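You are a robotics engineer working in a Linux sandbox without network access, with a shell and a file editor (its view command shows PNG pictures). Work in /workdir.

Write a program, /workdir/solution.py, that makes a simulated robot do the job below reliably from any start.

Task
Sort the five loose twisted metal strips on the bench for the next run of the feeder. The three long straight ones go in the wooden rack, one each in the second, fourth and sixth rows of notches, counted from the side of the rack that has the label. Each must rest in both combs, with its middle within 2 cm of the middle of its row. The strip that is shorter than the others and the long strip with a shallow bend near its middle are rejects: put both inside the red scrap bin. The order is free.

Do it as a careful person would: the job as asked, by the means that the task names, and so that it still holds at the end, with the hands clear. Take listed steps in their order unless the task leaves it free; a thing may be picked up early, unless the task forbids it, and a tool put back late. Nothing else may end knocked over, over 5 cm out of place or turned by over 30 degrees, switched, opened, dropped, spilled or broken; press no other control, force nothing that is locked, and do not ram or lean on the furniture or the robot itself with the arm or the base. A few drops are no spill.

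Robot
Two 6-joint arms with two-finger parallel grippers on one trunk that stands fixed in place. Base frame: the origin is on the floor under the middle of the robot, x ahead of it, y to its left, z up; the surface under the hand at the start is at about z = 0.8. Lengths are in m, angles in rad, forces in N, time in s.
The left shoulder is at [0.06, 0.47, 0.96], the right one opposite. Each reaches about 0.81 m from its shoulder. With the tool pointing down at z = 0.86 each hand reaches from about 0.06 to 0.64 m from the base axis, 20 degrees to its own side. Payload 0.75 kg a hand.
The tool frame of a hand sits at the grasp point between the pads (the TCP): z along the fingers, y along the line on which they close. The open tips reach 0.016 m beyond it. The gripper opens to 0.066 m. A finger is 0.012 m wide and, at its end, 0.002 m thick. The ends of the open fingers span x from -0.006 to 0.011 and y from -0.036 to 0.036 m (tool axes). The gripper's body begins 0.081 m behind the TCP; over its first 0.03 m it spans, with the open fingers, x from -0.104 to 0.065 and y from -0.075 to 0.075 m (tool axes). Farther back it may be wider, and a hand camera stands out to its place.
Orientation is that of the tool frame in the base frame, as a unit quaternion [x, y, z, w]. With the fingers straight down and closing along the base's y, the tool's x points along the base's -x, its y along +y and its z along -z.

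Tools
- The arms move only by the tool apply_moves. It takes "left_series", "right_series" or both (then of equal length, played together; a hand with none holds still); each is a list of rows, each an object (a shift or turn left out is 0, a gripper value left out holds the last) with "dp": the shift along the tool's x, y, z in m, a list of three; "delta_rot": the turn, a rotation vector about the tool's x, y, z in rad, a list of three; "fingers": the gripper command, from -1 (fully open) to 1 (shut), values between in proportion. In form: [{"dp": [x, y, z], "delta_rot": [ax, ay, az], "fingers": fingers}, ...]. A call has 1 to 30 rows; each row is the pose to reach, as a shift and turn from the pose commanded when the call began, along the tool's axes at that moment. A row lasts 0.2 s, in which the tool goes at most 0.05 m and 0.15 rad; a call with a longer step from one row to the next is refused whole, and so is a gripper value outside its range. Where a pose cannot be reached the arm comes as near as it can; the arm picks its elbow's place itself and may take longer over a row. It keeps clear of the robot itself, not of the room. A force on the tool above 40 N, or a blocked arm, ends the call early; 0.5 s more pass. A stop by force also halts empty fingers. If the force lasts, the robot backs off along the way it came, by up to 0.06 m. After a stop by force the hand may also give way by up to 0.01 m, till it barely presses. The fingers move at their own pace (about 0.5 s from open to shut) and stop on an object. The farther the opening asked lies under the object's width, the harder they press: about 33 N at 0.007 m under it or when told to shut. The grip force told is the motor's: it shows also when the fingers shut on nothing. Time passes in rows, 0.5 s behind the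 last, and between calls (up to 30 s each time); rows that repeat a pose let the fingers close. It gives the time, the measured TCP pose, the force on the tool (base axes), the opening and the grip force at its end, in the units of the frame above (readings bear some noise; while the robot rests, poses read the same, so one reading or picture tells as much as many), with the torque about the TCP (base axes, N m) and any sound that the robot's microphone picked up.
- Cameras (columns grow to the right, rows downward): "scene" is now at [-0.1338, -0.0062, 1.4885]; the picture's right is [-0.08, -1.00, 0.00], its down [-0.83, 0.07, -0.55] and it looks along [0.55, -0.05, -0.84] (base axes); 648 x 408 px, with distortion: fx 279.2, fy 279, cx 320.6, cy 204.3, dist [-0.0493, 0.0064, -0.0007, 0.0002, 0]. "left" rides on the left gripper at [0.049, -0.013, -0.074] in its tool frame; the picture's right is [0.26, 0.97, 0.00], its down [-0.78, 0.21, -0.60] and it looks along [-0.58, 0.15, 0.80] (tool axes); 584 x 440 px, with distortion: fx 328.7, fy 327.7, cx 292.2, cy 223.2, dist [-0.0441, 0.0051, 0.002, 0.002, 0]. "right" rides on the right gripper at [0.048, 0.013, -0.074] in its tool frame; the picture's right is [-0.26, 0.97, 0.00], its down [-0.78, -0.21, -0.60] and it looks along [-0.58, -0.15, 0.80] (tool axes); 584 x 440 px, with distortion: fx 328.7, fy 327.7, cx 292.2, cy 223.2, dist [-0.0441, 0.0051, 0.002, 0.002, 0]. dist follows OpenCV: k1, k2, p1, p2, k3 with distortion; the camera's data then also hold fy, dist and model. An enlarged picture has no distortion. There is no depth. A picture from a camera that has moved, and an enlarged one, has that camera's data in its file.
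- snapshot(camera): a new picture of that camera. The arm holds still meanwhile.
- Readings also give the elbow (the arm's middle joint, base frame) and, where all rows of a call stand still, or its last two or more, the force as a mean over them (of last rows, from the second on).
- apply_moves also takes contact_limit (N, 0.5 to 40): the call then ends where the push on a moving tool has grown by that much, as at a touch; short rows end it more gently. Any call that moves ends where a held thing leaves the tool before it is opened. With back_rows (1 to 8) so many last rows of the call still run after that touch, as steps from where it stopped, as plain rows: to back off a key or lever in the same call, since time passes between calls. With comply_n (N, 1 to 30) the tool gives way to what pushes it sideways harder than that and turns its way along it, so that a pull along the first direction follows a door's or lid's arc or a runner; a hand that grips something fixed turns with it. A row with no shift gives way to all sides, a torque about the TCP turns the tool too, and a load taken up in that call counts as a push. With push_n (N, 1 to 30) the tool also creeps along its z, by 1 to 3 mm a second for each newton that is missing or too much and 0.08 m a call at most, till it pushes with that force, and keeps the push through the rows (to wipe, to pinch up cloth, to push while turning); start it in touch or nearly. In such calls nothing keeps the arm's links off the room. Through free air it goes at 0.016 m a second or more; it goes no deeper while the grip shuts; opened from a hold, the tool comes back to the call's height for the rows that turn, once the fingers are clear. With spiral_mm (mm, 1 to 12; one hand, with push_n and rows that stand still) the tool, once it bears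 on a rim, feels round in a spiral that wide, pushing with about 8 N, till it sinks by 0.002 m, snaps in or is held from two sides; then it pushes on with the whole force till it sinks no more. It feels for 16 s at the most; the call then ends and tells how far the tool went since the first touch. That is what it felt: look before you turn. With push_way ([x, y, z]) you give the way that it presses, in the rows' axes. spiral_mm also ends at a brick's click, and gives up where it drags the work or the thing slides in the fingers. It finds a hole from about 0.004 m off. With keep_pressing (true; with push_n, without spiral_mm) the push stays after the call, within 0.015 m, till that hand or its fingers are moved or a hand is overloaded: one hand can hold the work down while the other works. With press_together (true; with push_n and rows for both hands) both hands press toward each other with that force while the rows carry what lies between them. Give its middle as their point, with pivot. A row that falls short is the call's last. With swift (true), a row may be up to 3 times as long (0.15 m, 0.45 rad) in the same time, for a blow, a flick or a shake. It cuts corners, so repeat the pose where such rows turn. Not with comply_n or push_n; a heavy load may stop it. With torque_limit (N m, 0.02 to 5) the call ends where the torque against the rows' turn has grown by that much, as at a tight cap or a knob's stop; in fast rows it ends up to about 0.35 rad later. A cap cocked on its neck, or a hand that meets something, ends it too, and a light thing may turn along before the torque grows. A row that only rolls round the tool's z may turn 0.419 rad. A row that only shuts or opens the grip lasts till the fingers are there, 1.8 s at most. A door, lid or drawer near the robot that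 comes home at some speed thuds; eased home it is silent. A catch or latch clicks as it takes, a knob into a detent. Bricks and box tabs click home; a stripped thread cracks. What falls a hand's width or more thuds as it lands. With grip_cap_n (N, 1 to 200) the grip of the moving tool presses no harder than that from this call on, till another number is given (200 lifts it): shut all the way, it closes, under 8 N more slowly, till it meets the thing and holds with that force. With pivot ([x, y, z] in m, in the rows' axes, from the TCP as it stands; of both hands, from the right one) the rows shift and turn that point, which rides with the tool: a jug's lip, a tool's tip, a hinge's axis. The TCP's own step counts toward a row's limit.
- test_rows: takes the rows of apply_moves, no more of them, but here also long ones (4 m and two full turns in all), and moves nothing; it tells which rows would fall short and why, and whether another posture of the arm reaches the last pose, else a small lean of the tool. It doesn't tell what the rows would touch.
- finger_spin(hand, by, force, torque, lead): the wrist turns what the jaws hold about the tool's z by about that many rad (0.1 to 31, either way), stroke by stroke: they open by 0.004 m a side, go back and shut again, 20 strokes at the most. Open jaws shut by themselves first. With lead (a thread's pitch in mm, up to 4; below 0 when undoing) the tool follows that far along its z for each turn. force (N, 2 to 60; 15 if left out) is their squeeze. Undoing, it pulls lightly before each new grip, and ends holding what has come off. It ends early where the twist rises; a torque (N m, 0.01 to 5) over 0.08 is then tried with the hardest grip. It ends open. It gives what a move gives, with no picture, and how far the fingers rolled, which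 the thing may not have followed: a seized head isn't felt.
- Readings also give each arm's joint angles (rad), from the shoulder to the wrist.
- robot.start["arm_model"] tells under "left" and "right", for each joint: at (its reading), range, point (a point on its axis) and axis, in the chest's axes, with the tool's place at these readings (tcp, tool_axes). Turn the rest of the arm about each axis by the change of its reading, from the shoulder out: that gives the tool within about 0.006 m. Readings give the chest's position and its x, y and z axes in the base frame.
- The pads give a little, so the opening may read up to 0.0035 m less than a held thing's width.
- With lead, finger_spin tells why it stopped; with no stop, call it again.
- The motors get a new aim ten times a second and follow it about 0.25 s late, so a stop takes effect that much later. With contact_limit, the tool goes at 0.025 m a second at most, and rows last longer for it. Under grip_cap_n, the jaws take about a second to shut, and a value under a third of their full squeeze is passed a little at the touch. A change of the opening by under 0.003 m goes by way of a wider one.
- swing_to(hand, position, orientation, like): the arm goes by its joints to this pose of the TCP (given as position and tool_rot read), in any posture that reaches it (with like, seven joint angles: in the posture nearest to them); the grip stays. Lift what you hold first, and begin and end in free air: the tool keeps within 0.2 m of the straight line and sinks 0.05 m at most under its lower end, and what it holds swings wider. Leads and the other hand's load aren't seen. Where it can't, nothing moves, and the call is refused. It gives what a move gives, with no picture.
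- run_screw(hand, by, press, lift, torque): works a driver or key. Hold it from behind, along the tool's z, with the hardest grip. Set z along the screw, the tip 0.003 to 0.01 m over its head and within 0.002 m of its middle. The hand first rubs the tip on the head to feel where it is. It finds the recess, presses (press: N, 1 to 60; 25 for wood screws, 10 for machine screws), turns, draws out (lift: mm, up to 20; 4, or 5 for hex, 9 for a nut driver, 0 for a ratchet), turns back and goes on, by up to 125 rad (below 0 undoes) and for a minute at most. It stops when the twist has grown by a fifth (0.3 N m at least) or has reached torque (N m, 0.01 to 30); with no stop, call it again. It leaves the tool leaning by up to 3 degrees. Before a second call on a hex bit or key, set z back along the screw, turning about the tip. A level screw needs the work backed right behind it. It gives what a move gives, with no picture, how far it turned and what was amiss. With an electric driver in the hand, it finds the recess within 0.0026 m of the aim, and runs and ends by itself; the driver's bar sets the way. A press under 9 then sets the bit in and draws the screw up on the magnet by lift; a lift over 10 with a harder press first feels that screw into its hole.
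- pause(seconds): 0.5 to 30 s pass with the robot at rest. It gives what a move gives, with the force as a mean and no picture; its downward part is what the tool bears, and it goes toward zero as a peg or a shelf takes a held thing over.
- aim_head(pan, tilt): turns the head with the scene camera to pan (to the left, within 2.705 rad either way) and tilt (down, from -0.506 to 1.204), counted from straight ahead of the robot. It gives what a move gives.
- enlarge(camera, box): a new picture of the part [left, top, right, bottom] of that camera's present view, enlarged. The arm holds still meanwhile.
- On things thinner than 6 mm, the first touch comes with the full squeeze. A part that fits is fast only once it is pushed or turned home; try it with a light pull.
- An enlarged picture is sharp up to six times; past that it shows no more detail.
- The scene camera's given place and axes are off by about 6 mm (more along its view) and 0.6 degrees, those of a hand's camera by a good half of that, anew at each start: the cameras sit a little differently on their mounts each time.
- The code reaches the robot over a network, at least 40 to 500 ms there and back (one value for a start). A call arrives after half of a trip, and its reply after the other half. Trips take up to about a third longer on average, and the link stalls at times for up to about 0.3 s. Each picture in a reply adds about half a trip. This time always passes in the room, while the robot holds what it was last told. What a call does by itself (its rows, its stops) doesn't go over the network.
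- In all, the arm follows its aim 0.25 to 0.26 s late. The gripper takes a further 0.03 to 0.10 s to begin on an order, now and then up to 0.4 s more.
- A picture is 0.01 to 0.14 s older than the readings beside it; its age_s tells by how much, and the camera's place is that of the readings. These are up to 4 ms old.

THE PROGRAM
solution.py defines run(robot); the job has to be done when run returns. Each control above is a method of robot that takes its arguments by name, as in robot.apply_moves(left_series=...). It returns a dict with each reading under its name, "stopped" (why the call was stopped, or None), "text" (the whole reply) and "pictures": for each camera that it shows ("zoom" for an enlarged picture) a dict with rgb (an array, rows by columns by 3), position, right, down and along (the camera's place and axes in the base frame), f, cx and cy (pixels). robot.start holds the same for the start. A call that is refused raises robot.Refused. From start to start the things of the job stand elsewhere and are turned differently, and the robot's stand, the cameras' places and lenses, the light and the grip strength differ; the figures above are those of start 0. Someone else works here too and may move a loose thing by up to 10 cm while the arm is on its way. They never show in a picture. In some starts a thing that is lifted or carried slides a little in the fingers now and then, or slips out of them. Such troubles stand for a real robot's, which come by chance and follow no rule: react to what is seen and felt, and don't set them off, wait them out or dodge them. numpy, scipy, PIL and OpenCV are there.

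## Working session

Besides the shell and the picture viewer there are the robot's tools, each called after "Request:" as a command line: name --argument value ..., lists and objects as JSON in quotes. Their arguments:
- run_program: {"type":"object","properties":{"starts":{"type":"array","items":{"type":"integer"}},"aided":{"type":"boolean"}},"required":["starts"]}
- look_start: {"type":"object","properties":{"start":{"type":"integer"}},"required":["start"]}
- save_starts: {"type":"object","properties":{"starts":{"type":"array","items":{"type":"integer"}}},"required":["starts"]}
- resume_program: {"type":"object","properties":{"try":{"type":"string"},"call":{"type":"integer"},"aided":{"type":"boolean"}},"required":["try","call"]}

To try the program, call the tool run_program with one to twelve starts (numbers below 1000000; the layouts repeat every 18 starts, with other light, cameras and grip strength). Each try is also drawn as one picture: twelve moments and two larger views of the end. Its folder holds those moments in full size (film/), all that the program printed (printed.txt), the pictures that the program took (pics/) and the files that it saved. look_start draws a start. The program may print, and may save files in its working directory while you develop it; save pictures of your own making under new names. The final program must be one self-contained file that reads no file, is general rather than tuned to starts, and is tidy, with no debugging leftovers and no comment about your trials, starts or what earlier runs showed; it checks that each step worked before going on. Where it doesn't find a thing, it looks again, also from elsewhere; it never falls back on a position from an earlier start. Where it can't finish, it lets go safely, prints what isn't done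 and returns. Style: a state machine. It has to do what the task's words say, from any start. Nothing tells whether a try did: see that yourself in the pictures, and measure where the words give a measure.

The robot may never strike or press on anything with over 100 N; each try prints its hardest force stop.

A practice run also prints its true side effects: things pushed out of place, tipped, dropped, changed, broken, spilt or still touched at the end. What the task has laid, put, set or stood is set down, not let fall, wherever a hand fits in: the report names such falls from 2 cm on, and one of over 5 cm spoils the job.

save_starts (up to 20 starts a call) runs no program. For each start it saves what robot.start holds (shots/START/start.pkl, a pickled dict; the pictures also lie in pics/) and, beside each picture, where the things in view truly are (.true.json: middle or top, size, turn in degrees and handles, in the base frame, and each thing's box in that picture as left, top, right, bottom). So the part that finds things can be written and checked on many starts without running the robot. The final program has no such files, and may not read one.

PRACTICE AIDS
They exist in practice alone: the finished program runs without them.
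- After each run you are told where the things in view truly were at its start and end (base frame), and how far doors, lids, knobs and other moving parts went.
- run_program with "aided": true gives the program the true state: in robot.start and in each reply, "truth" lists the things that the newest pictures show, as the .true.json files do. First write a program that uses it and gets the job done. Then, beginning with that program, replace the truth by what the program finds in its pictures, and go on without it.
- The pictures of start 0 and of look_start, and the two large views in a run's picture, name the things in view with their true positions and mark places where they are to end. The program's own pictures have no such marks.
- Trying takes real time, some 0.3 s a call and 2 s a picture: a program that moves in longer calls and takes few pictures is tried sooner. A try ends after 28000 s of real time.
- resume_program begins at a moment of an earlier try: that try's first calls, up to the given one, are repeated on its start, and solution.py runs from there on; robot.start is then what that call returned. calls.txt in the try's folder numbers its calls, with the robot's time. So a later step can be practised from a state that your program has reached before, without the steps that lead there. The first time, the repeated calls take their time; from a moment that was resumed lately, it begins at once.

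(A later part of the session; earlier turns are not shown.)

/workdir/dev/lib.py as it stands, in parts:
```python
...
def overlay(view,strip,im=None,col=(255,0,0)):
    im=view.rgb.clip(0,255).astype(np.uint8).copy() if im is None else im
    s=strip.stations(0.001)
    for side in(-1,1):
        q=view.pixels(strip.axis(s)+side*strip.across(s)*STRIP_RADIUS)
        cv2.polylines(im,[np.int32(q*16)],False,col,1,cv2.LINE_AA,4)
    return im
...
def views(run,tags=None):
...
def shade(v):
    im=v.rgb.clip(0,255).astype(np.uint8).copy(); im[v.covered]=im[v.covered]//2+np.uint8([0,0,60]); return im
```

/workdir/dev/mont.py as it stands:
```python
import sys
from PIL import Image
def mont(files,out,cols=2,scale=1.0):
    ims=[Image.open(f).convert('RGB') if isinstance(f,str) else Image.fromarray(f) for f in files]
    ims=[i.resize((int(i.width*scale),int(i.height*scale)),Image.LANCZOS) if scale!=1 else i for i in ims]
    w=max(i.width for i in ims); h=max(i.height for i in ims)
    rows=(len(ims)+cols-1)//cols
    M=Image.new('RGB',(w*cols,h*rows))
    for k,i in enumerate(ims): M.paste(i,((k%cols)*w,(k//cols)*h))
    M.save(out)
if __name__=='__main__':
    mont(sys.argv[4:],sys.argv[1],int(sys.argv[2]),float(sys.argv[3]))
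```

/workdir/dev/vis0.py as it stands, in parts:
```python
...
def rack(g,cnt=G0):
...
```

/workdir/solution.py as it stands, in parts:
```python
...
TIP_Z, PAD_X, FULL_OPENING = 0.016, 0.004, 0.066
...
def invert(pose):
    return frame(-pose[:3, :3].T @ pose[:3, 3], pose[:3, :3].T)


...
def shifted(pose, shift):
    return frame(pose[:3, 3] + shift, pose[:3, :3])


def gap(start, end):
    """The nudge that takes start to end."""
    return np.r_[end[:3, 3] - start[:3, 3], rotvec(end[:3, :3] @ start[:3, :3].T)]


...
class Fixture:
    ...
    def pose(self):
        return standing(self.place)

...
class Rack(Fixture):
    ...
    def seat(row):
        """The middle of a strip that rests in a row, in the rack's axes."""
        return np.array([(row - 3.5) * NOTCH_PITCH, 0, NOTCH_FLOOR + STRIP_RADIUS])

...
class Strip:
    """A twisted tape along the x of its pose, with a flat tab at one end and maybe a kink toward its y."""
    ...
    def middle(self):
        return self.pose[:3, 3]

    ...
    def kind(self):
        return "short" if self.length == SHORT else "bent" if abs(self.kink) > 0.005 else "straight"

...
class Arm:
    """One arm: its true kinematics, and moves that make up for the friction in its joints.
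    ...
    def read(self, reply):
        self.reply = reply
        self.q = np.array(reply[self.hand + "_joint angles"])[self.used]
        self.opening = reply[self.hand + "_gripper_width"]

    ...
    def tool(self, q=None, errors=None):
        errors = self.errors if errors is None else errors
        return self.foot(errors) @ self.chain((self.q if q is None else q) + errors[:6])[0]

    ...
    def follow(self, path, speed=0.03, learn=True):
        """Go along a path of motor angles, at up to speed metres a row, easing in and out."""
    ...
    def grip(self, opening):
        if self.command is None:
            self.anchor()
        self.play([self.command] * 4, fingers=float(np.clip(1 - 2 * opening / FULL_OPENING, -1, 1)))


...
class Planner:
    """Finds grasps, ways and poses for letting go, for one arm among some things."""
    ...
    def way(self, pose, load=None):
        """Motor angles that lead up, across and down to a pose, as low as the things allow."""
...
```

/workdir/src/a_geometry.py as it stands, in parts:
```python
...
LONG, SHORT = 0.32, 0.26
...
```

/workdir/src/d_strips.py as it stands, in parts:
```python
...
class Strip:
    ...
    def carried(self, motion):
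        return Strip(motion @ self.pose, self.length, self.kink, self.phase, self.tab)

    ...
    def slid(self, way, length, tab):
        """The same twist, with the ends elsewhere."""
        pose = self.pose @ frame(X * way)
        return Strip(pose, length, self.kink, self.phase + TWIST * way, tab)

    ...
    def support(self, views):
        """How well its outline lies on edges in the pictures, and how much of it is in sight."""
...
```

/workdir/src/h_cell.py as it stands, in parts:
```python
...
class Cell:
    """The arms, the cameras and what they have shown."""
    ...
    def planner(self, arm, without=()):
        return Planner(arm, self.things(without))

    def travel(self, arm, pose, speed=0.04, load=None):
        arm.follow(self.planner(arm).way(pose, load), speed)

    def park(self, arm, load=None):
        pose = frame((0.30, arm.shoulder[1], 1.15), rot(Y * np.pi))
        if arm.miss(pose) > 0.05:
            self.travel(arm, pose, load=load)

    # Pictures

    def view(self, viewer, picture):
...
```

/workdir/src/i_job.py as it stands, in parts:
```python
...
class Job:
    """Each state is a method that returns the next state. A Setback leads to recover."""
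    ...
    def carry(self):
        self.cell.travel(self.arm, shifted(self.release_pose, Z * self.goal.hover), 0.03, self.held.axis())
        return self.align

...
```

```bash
            self.grasp_pose = cell.planner(self.arm, self.ignored).grasp(self.strip, self.goal, self.staleness)
            if self.grasp_pose is not None:
                self.picks += 1
                return self.approach
        return self.search if len(cell.strips) < 5 else None

    def routes(self):
        """Ways to go on, the best first: a strip, an arm, a goal and the strips that the fingers may touch."""
        cell = self.cell
        strips = sorted(cell.loose, key=lambda strip: (not strip.raised, list(KINDS).index(strip.kind), -strip.middle[0]))
        for direct, jostle in ((True, False), (False, False), (True, True), (False, True)):
            for strip in strips:
                goal = self.goal_for(strip) if direct else BenchGoal()
                for arm in cell.arms[::1 if strip.kind == "straight" else -1] if goal else ():
                    yield strip, arm, goal, cell.loose[:] if jostle else [strip]

    def goal_for(self, strip):
        """The bin for a reject; else the farthest free row, or the nearest for a strip that lies on the rack."""
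        rack = self.cell.rack
        if strip.kind != "straight":
            return BinGoal(self.cell.bin)
        rows = [row for row in ROWS if row not in self.cell.racked]
        if rack.surrounds(strip.middle):
            rows.sort(key=lambda row: abs(rack.seat(row)[0] - rack.local(strip.middle)[0]))
        return RowGoal(rack, rows[0]) if rows else None

    def staleness(self, tools):
        """A cost for grasps like those that were tried before."""
        return sum(8.0 * (np.linalg.norm(tools[:, :3, 3] - tried[:3, 3], axis=1) < 0.015) for tried in self.tried_grasps)

    def approach(self):
        """Come down on the strip in stages, and correct the grasp by a picture at each."""
        cell, arm = self.cell, self.arm
        for height, speed, spread in ((0.08, 0.04, Strip.NEARED), (0.03, 0.015, Strip.STILL)):
            cell.travel(arm, shifted(self.grasp_pose, Z * height), speed)
            arm.settle(shifted(self.grasp_pose, Z * height), 0.002 if height < 0.05 else 0.01)
            views = [cell.hand_view(arm)]
            strip = self.strip.fitted(views, spread)
            cell.forget(self.strip)
            if strip.match(views) < Strip.LEAST_MATCH - 0.06:
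                raise Setback("the strip is no longer where it was")
            self.grasp_pose = cell.planner(arm, self.ignored).grasps(strip, self.remoteness)[0][0]
            self.strip = strip
            cell.loose.append(strip)
            if height > 0.05:
                arm.grip(Planner.OPENING)
        return self.grasp

    def remoteness(self, tools):
        """A cost for grasps unlike the chosen one."""
        return (excess(np.linalg.norm(tools[:, :3, 3] - self.grasp_pose[:3, 3], axis=1), 0.015, 0.001)
                + excess(np.linalg.norm(tools[:, :3, :3] - self.grasp_pose[:3, :3], axis=(1, 2)), 0.04, 0.01))

    def grasp(self):
        arm = self.arm
        self.tried_grasps.append(self.grasp_pose)
        arm.move(shifted(self.grasp_pose, Z * Planner.PINCH_HEIGHT), 0.008)
        arm.grip(Planner.PINCH)
        arm.move(self.grasp_pose, 0.003, learn=False)
        self.cell.forget(self.strip)
        self.held, self.troubles_with_load = self.strip.carried(invert(arm.tool())), 0
        arm.grip(0)
        self.check_grip()
        arm.move(shifted(arm.tool(), Z * 0.03))
        return self.lift

    def check_grip(self):
        if not self.arm.holds:
            raise Setback("there is no strip in the fingers")

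    def measure_load(self):
        """See how the strip sits in the fingers, and plan where to let go of it."""
        cell, arm = self.cell, self.arm
        self.check_grip()
        views = [cell.hand_view(arm)]
        strip = self.held.carried(arm.tool())
        views.append(cell.scene_view(strip.corners + np.sign(strip.corners - strip.middle) * 0.02))
        strip = strip.sought(views, Strip.HELD, 8, pivot=carry(invert(self.held.pose), X * PAD_X)[0])
        if strip.match(views) < Strip.LEAST_MATCH:
            raise Setback("the strip in the fingers cannot be made out")
        strip = strip.with_ends(views, [strip.length], 0.06)
        self.held = strip.carried(invert(arm.tool()))
        self.plan_release()

    def plan_release(self):
        tool = self.arm.tool()
        release = self.cell.planner(self.arm).release(self.held.carried(tool), tool, self.goal)
        if not release:
            raise Setback("the strip cannot be laid down as it is held")
        self.release_pose = release[0]

    def lift(self):
        self.measure_load()
        return self.carry

    def carry(self):
        self.cell.travel(self.arm, shifted(self.release_pose, Z * self.goal.hover), 0.03, self.held.axis())
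        return self.align

    def align(self):
        """Over the goal: check that it has not moved and that the strip has not slid."""
        cell, arm, fixture = self.cell, self.arm, self.goal.fixture
        if fixture:
            way = cell.track(fixture, cell.scene_view(cell.TILES[fixture is cell.bin]), least=0.003)
            if way is None or way > 0.003:
                return self.stand_by
        planned = self.release_pose
        self.measure_load()
        return self.lay if np.linalg.norm(gap(planned, self.release_pose)[:3]) < 0.02 else self.carry

    def stand_by(self):
        """The goal seems to have moved: get out of the scene camera's way and look at it."""
        cell, fixture = self.cell, self.goal.fixture
        self.arm.move(shifted(self.arm.tool(), Z * 0.03))
        cell.park(self.arm, self.held.axis())
        views = cell.tiles()
        if cell.track(fixture, views[fixture is cell.bin]) is None:
            raise Setback("the goal is not in sight")
        self.plan_release()
        return self.carry

    def lay(self):
        arm, goal = self.arm, self.goal
        for height, tolerance in ((goal.hover, 0.003), (0.013, 0.0012)):
            arm.settle(shifted(self.release_pose, Z * height), tolerance)
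        self.check_grip()
        arm.move(shifted(self.release_pose, Z * 0.001), 0.005, learn=False)
        self.strip = self.held.carried(arm.tool())
        arm.grip(goal.opening)
        self.held = None
        arm.move(shifted(arm.tool(), Z * goal.hover))
        arm.grip(FULL_OPENING)
        if not goal.fixture:
            return self.survey
        if goal.fixture is self.cell.bin:
            self.strip = self.strip.carried(frame(Z * (BENCH_Z + BIN_WALL + STRIP_RADIUS - self.strip.middle[2])))
        self.cell.loose.append(self.strip)
        return self.inspect

    def inspect(self):
        """Look at a strip from near by, to tell how it lies."""
        cell, arm, strip, views = self.cell, self.arm, self.strip, []
        in_bin = cell.bin.surrounds(strip.middle)
        for pose in cell.planner(arm, [strip]).lookouts(strip.axis(strip.stations(0.03)), 3):
            cell.travel(arm, pose)
            views.append(cell.hand_view(arm))
            cell.park(arm)
            both = views + ([] if in_bin else [cell.scene_view(strip.slid(0, 0.4, 1).corners)])
            found = strip.sought(both, np.multiply(Strip.LAID, (2, 1, 1, 2, 1, 2) if in_bin else 1), 12)
            found = found.with_ends(both, [found.length] if self.goal else (SHORT, LONG), 0.04).fitted(both, Strip.STILL)
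            others = [other for other in cell.strips if other is not strip]
            if found.match(views[-1:]) > Strip.LEAST_MATCH - 0.04 and not any(found.overlaps(other, views[-1]) for other in others):
                cell.forget(strip)
                cell.file(found)
                return self.survey
        cell.forget(strip)
        raise Setback("the strip is not to be seen where it should lie")

    def search(self):
        """Look with the hands' cameras for strips that the scene camera does not show."""
        cell = self.cell
        self.searches += 1
        if self.searches > self.MOST_SEARCHES:
            return None
        line = np.outer(np.linspace(-0.16, 0.16, 9), Y) + Z * 0.02
        for arm, pose in ((cell.left, cell.bin.pose), (cell.right, cell.rack.pose),
                          (cell.left, standing((0.33, 0.15, 0))), (cell.right, standing((0.33, -0.33, 0)))):
            points = carry(pose, np.vstack([line - 0.05 * X, line + 0.05 * X]))
            for lookout in cell.planner(arm).lookouts(points, self.searches + 1)[-2:]:
                cell.travel(arm, lookout)
                views = [cell.hand_view(arm)]
                for height in (0.015, 0.06, 0.12):
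                    for strip in cell.discover(views[0], views, BENCH_Z + height, in_bin=True):
                        cell.file(strip)
            cell.park(arm)
            if len(cell.strips) >= 5:
                break
        return self.choose

    def recover(self):
        """After a setback: back off, then go on with the load, set it down, or begin with a new survey."""
        for arm in self.cell.arms:
            if arm.stopped:
                arm.back_off()
        if not self.calibrated:
            return self.locate
        if self.held and self.arm.holds:
            self.troubles_with_load += 1
            if self.troubles_with_load > 1:
                self.goal = BenchGoal()
            return self.lift if self.troubles_with_load < 4 else self.let_go
        self.held = None
        if self.arm and self.arm.opening < FULL_OPENING - 0.005:
            self.arm.grip(Planner.OPENING)
            self.arm.follow(self.cell.planner(self.arm).way(self.arm.tool()))
            self.arm.grip(FULL_OPENING)
        return self.survey

    def let_go(self):
        """Lower the load straight down onto whatever is under it, and open."""
        arm, load, self.held = self.arm, self.held.axis(), None
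        lowest = shifted(arm.tool(), Z * (BENCH_Z + TIP_Z - arm.tool()[2, 3]))
        rise = self.cell.planner(arm).lifts(lowest[None], Planner.OPENING, [0.004], load)[0, 0]
        arm.move(shifted(lowest, Z * (rise + 0.003)))
        return self.recover

    def finish(self):
        """Leave the hands empty and clear, and tell what is not done."""
        cell = self.cell
        steps = [self.let_go] if self.held and self.arm.holds else []
        for step in (*steps, self.recover, lambda: cell.park(cell.right), lambda: cell.park(cell.left)):
            try:
                step()
            except (Setback, self.robot.Refused) as trouble:
                print(f"finish: {trouble}")
        left = [f"no strip is known to rest in row {row}" for row in sorted(ROWS) if row not in cell.racked]
        left += [f"the {kind} strip is not known to be in the bin" for kind in ("short", "bent")
                 if kind not in [strip.kind for strip in cell.binned]]
        print("Not done: " + "; ".join(left) + "." if left else "Done: three strips are racked, two are in the bin.")


def run(robot):
    Job(robot).run()
E
python - <<'E'
import ast,glob
ast.parse(''.join(open(f).read() for f in sorted(glob.glob('/workdir/src/[a-z]_*.py'))))
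E
```

```text
(no output)
```

```bash
cd /workdir && df -h . | tail -1 && du -sh runs && python - <<'E'
def sub(path,*pairs):
    s=open(path).read()
    for a,b in pairs:
        assert s.count(a)==1,(path,a,s.count(a))
        s=s.replace(a,b)
    open(path,'w').write(s)
sub('src/i_job.py',('''        if self.arm and self.arm.opening < FULL_OPENING - 0.005:
            self.arm.grip(Planner.OPENING)
            self.arm.follow(self.cell.planner(self.arm).way(self.arm.tool()))
            self.arm.grip(FULL_OPENING)
''','''        if self.arm and self.arm.opening < Planner.OPENING - 0.005:
            self.arm.grip(Planner.OPENING)
'''),('''        arm.move(shifted(arm.tool(), Z * goal.hover))
        arm.grip(FULL_OPENING)
''','''        arm.move(shifted(arm.tool(), Z * goal.hover))
        arm.grip(FULL_OPENING)
'''))
sub('src/h_cell.py',('''            self.travel(arm, pose, load=load)
''','''            self.travel(arm, pose, load=load)
        if load is None and arm.opening < FULL_OPENING - 0.005:
            arm.grip(FULL_OPENING)
'''))
E
cat > dev/sub.py <<'E'
def sub(path,*pairs):
    s=open(path).read()
    for a,b in pairs:
        assert s.count(a)==1,(path,a,s.count(a))
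        s=s.replace(a,b)
    open(path,'w').write(s)
E
cat > dev/harness.py <<'E'

# ---- dev harness
import pickle as _pk, time as _tm, traceback as _tb, functools as _ft
np.set_printoptions(linewidth=200,suppress=True,precision=1)
class Rec:
    def __init__(s, robot):
        s._r=robot; s.start=robot.start; s.Refused=robot.Refused; s.log=[('start',{},robot.start)]; s.truth=robot.start.get('truth'); s.t=0; s.f=open('trace.txt','w')
    def __getattr__(s,name):
        f=getattr(s._r,name)
        def call(**kw):
            r=f(**kw); s.log.append((name,kw,r)); s.t=r.get('time',s.t)
            if r.get('truth'): s.truth=r['truth']
            if r.get('stopped'): s.say('   STOP',r['stopped'])
            for k in r:
                if 'sound' in k and r[k]: s.say('   SOUND',r[k])
            return r
        return call
    def note(s,*a): s.log.append(('note',a,{}))
    def say(s,*a): print(*a,file=s.f,flush=True)
def _d(s):
    a=s.pose[:3,0]*np.sign(s.pose[1,0])
    return f"{s.kind[:3]}({s.middle[0]*1e3:.0f},{s.middle[1]*1e3:.0f},{s.middle[2]*1e3:.0f} y{np.degrees(np.arctan2(a[1],a[0])):.1f} p{np.degrees(a[2]):.0f})"
def _T(R,near=None):
    T=[t for t in R.truth or [] if 'twisted' in t['name']]
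    if near is not None and T: T=[min(T,key=lambda t:np.linalg.norm(t['centre']-near))]
    return ' '.join(f"T{t['name'][:2]}({t['centre'][0]*1e3:.0f},{t['centre'][1]*1e3:.0f},{t['centre'][2]*1e3:.0f} y{t['yaw']%180:.0f})" for t in T)
def run(robot):
    R=Rec(robot); last={}
    v0=Cell.view
    def view(c,viewer,picture):
        first=viewer not in c.tints; v=v0(c,viewer,picture)
        if not first: R.note('view',last.get('state'),v.pose,v.bench_tint,np.packbits(v.covered),viewer.tool() if viewer in c.arms else None,c.rack.place.copy() if c.rack else np.zeros(3),c.bin.place.copy() if c.bin else np.zeros(3),dict(truth=R.truth,strip=J.strip and dict(J.strip.__dict__),held=J.held and dict(J.held.__dict__),tool=J.arm and J.arm.tool()))
        return v
    Cell.view=view
    m0=Strip.match
    def match(s,vs): last['m']=m0(s,vs); return last['m']
    Strip.match=match
    mv0=Arm.move
    def move(a,pose,speed=0.012,learn=True):
        mv0(a,pose,speed,learn)
        if not learn: g=gap(pose,a.tool()); R.say('   end miss',g[:3]*1e3,np.degrees(g[3:]),'F',a.reply[a.hand+'_force'])
    Arm.move=move
    t0=Cell.track
    def track(c,f,v,least=0.0):
        w=t0(c,f,v,least)
        if w is None or w>.0015: R.say('   track',type(f).__name__,w)
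        return w
    Cell.track=track
    def wrap(name):
        f=getattr(Job,name)
        @_ft.wraps(f)
        def g(j):
            last['state']=name; c=j.cell; t=_tm.process_time(); n=len(R.log); err=''
            try: return f(j)
            except Exception as e: err='!! '+str(e)[:70]; raise
            finally:
                x=''
                if name in('survey','search'): x=' '.join(map(_d,c.loose))+f' R{list(c.racked)} B{len(c.binned)}'
                if name=='calibrate' and R.truth:
                    T0={t['name']:t for t in R.start['truth']}
                    x=f"off rack {(carry(c.rack.pose,c.rack.seat(4))-T0['fourth rack groove']['top'])[:2]*1e3} bin {(c.bin.place[:2]-T0['red scrap bin']['centre'][:2])*1e3}"
                if name in('choose','approach') and j.grasp_pose is not None and j.goal and j.strip:
                    h=invert(j.grasp_pose)@j.strip.pose; x=f"{_d(j.strip)} {j.arm.hand[0]} {type(j.goal).__name__}{getattr(j.goal,'row','')} lean{np.int32(np.degrees(j.grasp_pose[:2,2]))} h{h[:3,3]*1e3} y{np.degrees(h[1,0]/h[0,0]):.0f} m{last.get('m',0):.2f} "+_T(R,j.strip.middle)
                if name in('grasp','lift','align') and j.held:
                    h=j.held.pose; s=j.held.carried(j.arm.tool()); x=f"w{j.arm.opening*1e3:.1f} h{h[:3,3]*1e3} y{np.degrees(h[1,0]/h[0,0]):.1f} p{np.degrees(h[2,0]/h[0,0]):.1f}"
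                    if name!='grasp': x+=f" m{last['m']:.2f} {_d(s)} {_T(R,s.middle)}"
                    if name=='align': x+=f" rel lean{np.int32(np.degrees(j.release_pose[:2,2]))} z{(j.release_pose@h)[2,3]*1e3:.0f}"
                if name=='lay': x=_d(j.strip)
                if name=='inspect' and c.strips:
                    s=min(c.strips,key=lambda s:np.linalg.norm(s.middle-j.strip.middle)); x=f"{_d(s)} m{last['m']:.2f} {'LOOSE' if s in c.loose else 'ok'} {_T(R,s.middle)}"
                R.say(f'{n} {R.t:.0f}s c{_tm.process_time()-t:.0f} {name}',x,err)
        setattr(Job,name,g)
    for n in 'locate calibrate survey choose approach grasp lift carry align stand_by lay inspect search recover let_go'.split(): wrap(n)
    J=Job.__new__(Job); J.strip=J.held=J.arm=None; J.__init__(R)
    try: J.run()
    except Exception: print(_tb.format_exc()[-1500:])
    finally: _pk.dump(R.log,open('log.pkl','wb')); print('picks',J.picks,'time',R.t)
E
cat > dev/mk.sh <<'E'
cd /workdir; if [ "$1" = final ]; then cat src/[a-z]_*.py > solution.py; else cat src/[a-z]_*.py dev/harness.py > solution.py; fi; python -m py_compile solution.py; python -m pyflakes solution.py 2>/dev/null
E
sh dev/mk.sh; rm -rf runs/00[2-6]*/log.pkl
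```

```text
/dev/vda        252G  2.1G   80G   3% /
606M	runs
```

Request:
run_program --starts '[0]' --aided true

```text
start 0: the program ran to its end; ended at 585 s after 234 calls; force stops 0; side effects: short twisted strip was let fall 2 cm into its place; picture: runs/008_start0/film.png
truly, at the start (base frame, m): twisted metal strip middle [0.44, -0.373, 0.809], turned -90.0 degrees; sixth rack groove top [0.64, -0.33, 0.824], turned -90.0 degrees; twisted metal strip middle [0.334, -0.383, 0.809], turned -90.0 degrees; fourth rack groove top [0.58, -0.33, 0.824], turned -90.0 degrees; twisted metal strip middle [0.218, -0.349, 0.809], turned -90.0 degrees; second rack groove top [0.52, -0.33, 0.824], turned -90.0 degrees; short twisted strip middle [0.244, 0.092, 0.809], turned 84.0 degrees; red scrap bin middle [0.532, 0.068, 0.862], turned -170.0 degrees; bent twisted strip middle [0.364, 0.035, 0.809], turned -95.0 degrees; second tube brush tuft middle [0.471, 0.352, 0.814], slid to -0.0 (shut 0.0, open 0.002); first tube brush tuft middle [0.479, 0.352, 0.814], slid to -0.0 (shut 0.0, open 0.002); third tube brush tuft middle [0.471, 0.352, 0.806], slid to -0.0 (shut 0.0, open 0.002); brass push rod middle [0.524, 0.5, 0.81], turned -89.0 degrees; red emergency stop middle [0.628, 0.408, 0.892], slid to 0.0 (shut 0.0, open 0.008); black lift switch middle [0.628, 0.475, 0.876], turned to 0.0 degrees (shut 0.0, open 60.0); wooden strip rack middle [0.565, -0.33, 0.816], turned -90.0 degrees
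truly, at the end (base frame, m): twisted metal strip middle [0.639, -0.33, 0.833], turned -90.0 degrees; sixth rack groove top [0.64, -0.33, 0.824], turned -90.0 degrees; twisted metal strip middle [0.58, -0.331, 0.833], turned -90.0 degrees; fourth rack groove top [0.58, -0.33, 0.824], turned -90.0 degrees; twisted metal strip middle [0.521, -0.329, 0.833], turned -90.0 degrees; second rack groove top [0.52, -0.33, 0.824], turned -90.0 degrees; short twisted strip middle [0.56, 0.12, 0.813], turned 100.0 degrees; red scrap bin middle [0.531, 0.07, 0.862], turned -170.0 degrees; bent twisted strip middle [0.589, 0.107, 0.813], turned -82.0 degrees; second tube brush tuft middle [0.471, 0.352, 0.814], slid to -0.0 (shut 0.0, open 0.002); first tube brush tuft middle [0.479, 0.352, 0.814], slid to -0.0 (shut 0.0, open 0.002); third tube brush tuft middle [0.471, 0.352, 0.806], slid to -0.0 (shut 0.0, open 0.002); brass push rod middle [0.524, 0.5, 0.81], turned -89.0 degrees; red emergency stop middle [0.628, 0.408, 0.892], slid to 0.0 (shut 0.0, open 0.008); black lift switch middle [0.628, 0.475, 0.876], turned to 0.0 degrees (shut 0.0, open 60.0); marker pen middle [0.29, 0.75, 0.809], turned -90.0 degrees
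truly, parts that move: second tube brush tuft slides from 0 (shut) to 2 (open) mm: -0 at the start, -0 to -0 on the way, -0 at the end; first tube brush tuft slides from 0 (shut) to 2 (open) mm: -0 at the start, -0 to -0 on the way, -0 at the end; third tube brush tuft slides from 0 (shut) to 2 (open) mm: -0 at the start, -0 to -0 on the way, -0 at the end; red emergency stop slides from 0 (shut) to 8 (open) mm: 0 at the start, 0 to 0 on the way, 0 at the end; black lift switch turns from 0 (shut) to 60 (open) degrees: 0 at the start, 0 to 0 on the way, 0 at the end; green feed button slides from 0 (shut) to 5 (open) mm: -0 at the start, -0 to -0 on the way, -0 at the end; black pusher bar slides from 0 (shut) to 68 (open) mm: 0 at the start, 0 to 0 on the way, 0 at the end; fourth tube brush tuft slides from 0 (shut) to 2 (open) mm: -0 at the start, -0 to -0 on the way, -0 at the end
Not done: the bent strip is not known to be in the bin.
picks 5 time 577.1
```

```bash
cd /workdir && cat runs/008_start0/trace.txt
```

```text
1 4s c3 locate  
9 104s c23 calibrate off rack [-5.6 -2. ] bin [-1.4 -1. ] 
67 104s c58 survey str(211,-348,809 y89.4 p0) str(433,-373,809 y89.5 p0) str(327,-382,809 y89.5 p0) ben(356,16,809 y88.0 p-0) sho(314,-379,809 y89.4 p0) sho(242,93,809 y83.7 p0) R[] B0 
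83 104s c0 choose  
83 170s c12 inspect sho(242,93,809 y83.7 p0) m0.44 LOOSE Tsh(244,92,809 y84) 
89 170s c9 survey str(211,-348,809 y89.4 p0) str(433,-373,809 y89.5 p0) str(327,-382,809 y89.5 p0) ben(356,16,809 y88.0 p-0) sho(314,-379,809 y89.4 p0) sho(242,93,809 y83.7 p0) R[] B0 
93 170s c11 choose sho(242,93,809 y83.7 p0) l BinGoal lean[  0 -14] h[ 1.6 -0.1 10.7] y5 m0.42 Tsh(244,92,809 y84) 
93 209s c4 approach sho(243,93,809 y83.7 p0) l BinGoal lean[  0 -14] h[ 1.  -0.1 11.1] y5 m0.40 Tsh(244,92,809 y84) 
   end miss [ 0.1  0.  -0.5] [ 0.  -0.2  0.3] F [2.9, -2.1, 6.6]
100 218s c0 grasp w7.0 h[ 0.9 -0.3 10.7] y5.7 p-14.6 
105 218s c5 lift w7.0 h[ 1.  -0.5  9.8] y3.9 p-14.6 m0.47 sho(242,94,838 y85.7 p0) Tsh(243,93,838 y86) 
109 228s c1 carry  
110 228s c6 align w6.9 h[-4.6 -0.6 12.6] y4.2 p-13.7 m0.42 sho(575,108,959 y99.5 p-1) Tsh(575,114,960 y100) rel lean[24 -9] z831 
   end miss [ 2.2 -1.4  2.4] [-0.2 -0.5 -0.1] F [4.7, -1.4, 4.9]
116 253s c1 lay sho(573,113,812 y99.9 p-0) 
127 266s c7 inspect sho(573,113,808 y99.5 p-1) m0.45 ok Tsh(573,119,813 y101) 
132 266s c8 survey str(211,-348,809 y89.4 p0) str(433,-373,809 y89.5 p0) str(327,-382,809 y89.5 p0) ben(356,16,809 y88.0 p-0) sho(314,-379,809 y89.4 p0) R[] B1 
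136 266s c12 choose ben(356,16,809 y88.0 p-0) l BinGoal lean[  4 -14] h[-39.5   0.6  22.2] y2 m0.32 Tbe(364,35,809 y85) 
136 302s c4 approach ben(356,16,809 y87.9 p-0) l BinGoal lean[  4 -14] h[-42.3   0.8  22.8] y2 m0.35 Tbe(364,35,809 y85) 
   end miss [ 1.   0.8 -0.3] [-0.1  0.   0.5] F [2.9, -3.7, 6.1]
144 312s c0 grasp w5.9 h[-43.2  -0.5  22.7] y2.3 p-15.0 
149 312s c2 lift w5.9 h[-43.6  -2.1  21.6] y4.1 p-13.6 m0.40 ben(354,15,837 y86.4 p-1) Tbe(364,36,835 y85) 
153 317s c0 carry  
154 317s c2 align w5.4 h[-43.3  -1.   23.7] y3.2 p-15.5 m0.37 ben(586,86,971 y101.6 p1) Tbe(588,108,973 y99) rel lean[ 28 -10] z830 
   end miss [-0.3  0.7 -2.5] [-0.2  0.3  0.6] F [2.5, -3.5, 11.1]
160 338s c0 lay ben(584,87,812 y100.6 p-0) 
172 368s c8 inspect str(562,90,813 y99.6 p1) m0.34 LOOSE Tsh(560,120,813 y100) 
   track Bin 0.0019961059598082123
185 368s c2 survey str(211,-348,809 y89.4 p0) str(433,-373,809 y89.5 p0) str(327,-382,809 y89.5 p0) sho(314,-379,809 y89.4 p0) str(562,90,813 y99.6 p1) R[] B1 
189 368s c5 choose str(433,-373,809 y89.5 p0) r RowGoal6 lean[0 0] h[28.5  0.9  8.8] y2 m0.32 Ttw(440,-373,809 y90) 
189 388s c2 approach str(434,-373,810 y89.5 p0) r RowGoal6 lean[0 0] h[27.7  0.1  8.1] y0 m0.50 Ttw(440,-373,809 y90) 
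   end miss [-0.6 -1.  -0.2] [-0.1 -0.   0.4] F [2.5, 1.2, 6.2]
197 396s c0 grasp w7.6 h[26.7 -0.3  7.9] y0.5 p0.1 
202 396s c2 lift w7.6 h[28.8  0.6  8.9] y1.2 p-0.3 m0.43 str(434,-376,835 y89.7 p-1) Ttw(440,-374,835 y91) 
206 401s c0 carry  
207 401s c2 align w7.5 h[28.9  1.4  8.6] y1.6 p0.1 m0.41 str(634,-333,861 y89.4 p0) Ttw(640,-329,861 y90) rel lean[26  0] z833 
   end miss [ 1.4 -0.6  2.2] [-0.1 -0.1 -0.3] F [4.3, 2.8, 6.5]
213 416s c0 lay str(636,-333,836 y89.2 p-0) 
223 424s c3 inspect str(634,-333,832 y89.3 p-0) m0.43 ok Ttw(639,-330,833 y90) 
229 424s c2 survey str(211,-348,809 y89.4 p0) str(327,-382,809 y89.5 p0) sho(314,-379,809 y89.4 p0) str(562,90,813 y99.6 p1) R[6] B1 
233 424s c9 choose str(327,-382,809 y89.5 p0) r RowGoal4 lean[-28 -13] h[19.9  3.2 21.4] y17 m0.33 Ttw(334,-383,809 y90) 
233 449s c4 approach str(328,-382,809 y89.3 p-0) r RowGoal4 lean[-28 -13] h[20.8  3.9 22.1] y18 m0.47 Ttw(334,-383,809 y90) 
   end miss [-1.7 -0.5 -1.5] [-0.5  0.5 -0.1] F [-13.1, -5.1, 4.0]
241 458s c0 grasp w2.8 h[20.9  2.9 20. ] y17.2 p15.1 
246 458s c5 lift w2.8 h[18.5  7.1 23.1] y21.7 p17.4 m0.45 str(324,-381,836 y84.9 p-0) Ttw(331,-382,837 y85) 
250 468s c1 carry  
251 468s c5 align w2.7 h[18.5  8.1 22.7] y21.4 p17.8 m0.46 str(572,-333,859 y89.6 p-0) Ttw(578,-332,859 y90) rel lean[ 19 -16] z833 
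   end miss [-0.2  0.2  0.7] [ 0.2 -0.1  0.1] F [5.0, 3.0, 6.3]
257 484s c0 lay str(574,-332,835 y89.6 p0) 
265 494s c9 inspect str(574,-334,832 y89.4 p0) m0.50 ok Ttw(580,-331,833 y90) 
271 494s c7 survey str(211,-348,809 y89.4 p0) str(562,90,813 y99.6 p1) R[6, 4] B1 
275 494s c5 choose str(211,-348,809 y89.4 p0) r RowGoal2 lean[0 0] h[-10.2  -0.6   8.8] y2 m0.37 Ttw(218,-349,809 y90) 
275 526s c4 approach str(213,-348,809 y89.4 p0) r RowGoal2 lean[0 0] h[-12.4  -0.4   8.5] y1 m0.45 Ttw(218,-349,809 y90) 
   end miss [-0.5 -0.1  0. ] [-0.2  0.3 -0.3] F [-10.8, -6.2, 5.0]
284 535s c0 grasp w7.8 h[-12.5  -0.8   8.5] y0.9 p0.2 
289 535s c5 lift w7.8 h[-12.3  -0.6  11.3] y1.7 p-0.9 m0.40 str(213,-346,837 y88.7 p-1) Ttw(218,-346,839 y90) 
293 544s c0 carry  
294 544s c6 align w7.7 h[-10.1  -0.2  10. ] y2.0 p-0.2 m0.46 str(514,-335,858 y89.4 p0) Ttw(519,-332,859 y90) rel lean[-1  0] z833 
   end miss [-0.1  0.4  0.9] [-0.1 -0.2  0.1] F [4.1, 1.3, 6.3]
300 566s c0 lay str(514,-331,835 y89.6 p-0) 
312 577s c11 inspect str(516,-331,832 y89.7 p0) m0.40 ok Ttw(521,-329,833 y90) 
318 577s c5 survey str(562,90,813 y99.6 p1) R[6, 4, 2] B1 
322 577s c10 choose  
322 577s c0 recover  
```

```bash
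cd /workdir && export OMP_NUM_THREADS=1 && cat >> dev/lib.py <<'E'
def S(d): return Strip(d['pose'],d['length'],d['kink'],d['phase'],d['tab'])
def desc(s):
    a=s.pose[:3,0]*np.sign(s.pose[1,0])
    return f"{s.kind[:3]}({s.middle[0]*1e3:.0f},{s.middle[1]*1e3:.0f},{s.middle[2]*1e3:.0f} y{np.degrees(np.arctan2(a[1],a[0])):.1f} p{np.degrees(a[2]):.0f} k{s.kink*1e3:.1f} t{s.tab*np.sign(s.pose[1,0]):.0f})"
E
cat > dev/e1.py <<'E'
exec(open('/workdir/dev/lib.py').read())
V=views('008_start0'); out=[]
print([(v.index,v.tag,v.cam) for v in V if 66<v.index<185])
v=[v for v in V if v.tag=='approach'][2]; s=S(v.extra['strip']); print(desc(s))
c=[v for v in V if v.tag=='survey'][2:8]
for u in c[3:4]+[v]: out.append(overlay(u,s))
u=c[3]
lev=.5*np.divide(*s.support([u]))
for tab in(-1,1): print(np.round([np.dot(s.slid(w*np.sign(s.pose[1,0]),LONG,tab).support([u]),(1,-lev)) for w in np.arange(-.01,.035,.002)],1))
for u in [v for v in V if v.tag=='inspect' and 170<v.index<185]: out.append(shade(u))
mont(out,'pics/a.png',3,1)
E
python dev/e1.py
```

```text
[(68, 'survey', 'zoom'), (70, 'survey', 'zoom'), (72, 'survey', 'zoom'), (74, 'survey', 'zoom'), (76, 'survey', 'zoom'), (78, 'survey', 'zoom'), (80, 'survey', 'zoom'), (82, 'survey', 'zoom'), (85, 'inspect', 'left'), (88, 'inspect', 'zoom'), (90, 'survey', 'zoom'), (92, 'survey', 'zoom'), (95, 'approach', 'left'), (99, 'approach', 'left'), (106, 'lift', 'left'), (108, 'lift', 'zoom'), (111, 'align', 'zoom'), (113, 'align', 'left'), (115, 'align', 'zoom'), (130, 'inspect', 'left'), (133, 'survey', 'zoom'), (135, 'survey', 'zoom'), (138, 'approach', 'left'), (143, 'approach', 'left'), (150, 'lift', 'left'), (152, 'lift', 'zoom'), (155, 'align', 'zoom'), (157, 'align', 'left'), (159, 'align', 'zoom'), (175, 'inspect', 'left'), (179, 'inspect',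 'left'), (183, 'inspect', 'left')]
ben(356,16,809 y88.0 p-0 k10.7 t-1)
[ 81.9  85.9  86.3  90.7  90.4  94.4  93.7  89.7  83.8  78.7  73.1  66.4  58.6  50.9  45.4  37.5  32.4  21.6  12.4   4.5  -2.6  -9.4 -13.3]
[ 66.8  72.   72.5  76.3  77.7  86.9  90.8  87.8  82.2  77.8  73.2  68.1  64.3  60.2  54.2  52.9  41.1  25.6  16.6  10.    5.9  -3.5 -10.1]
```

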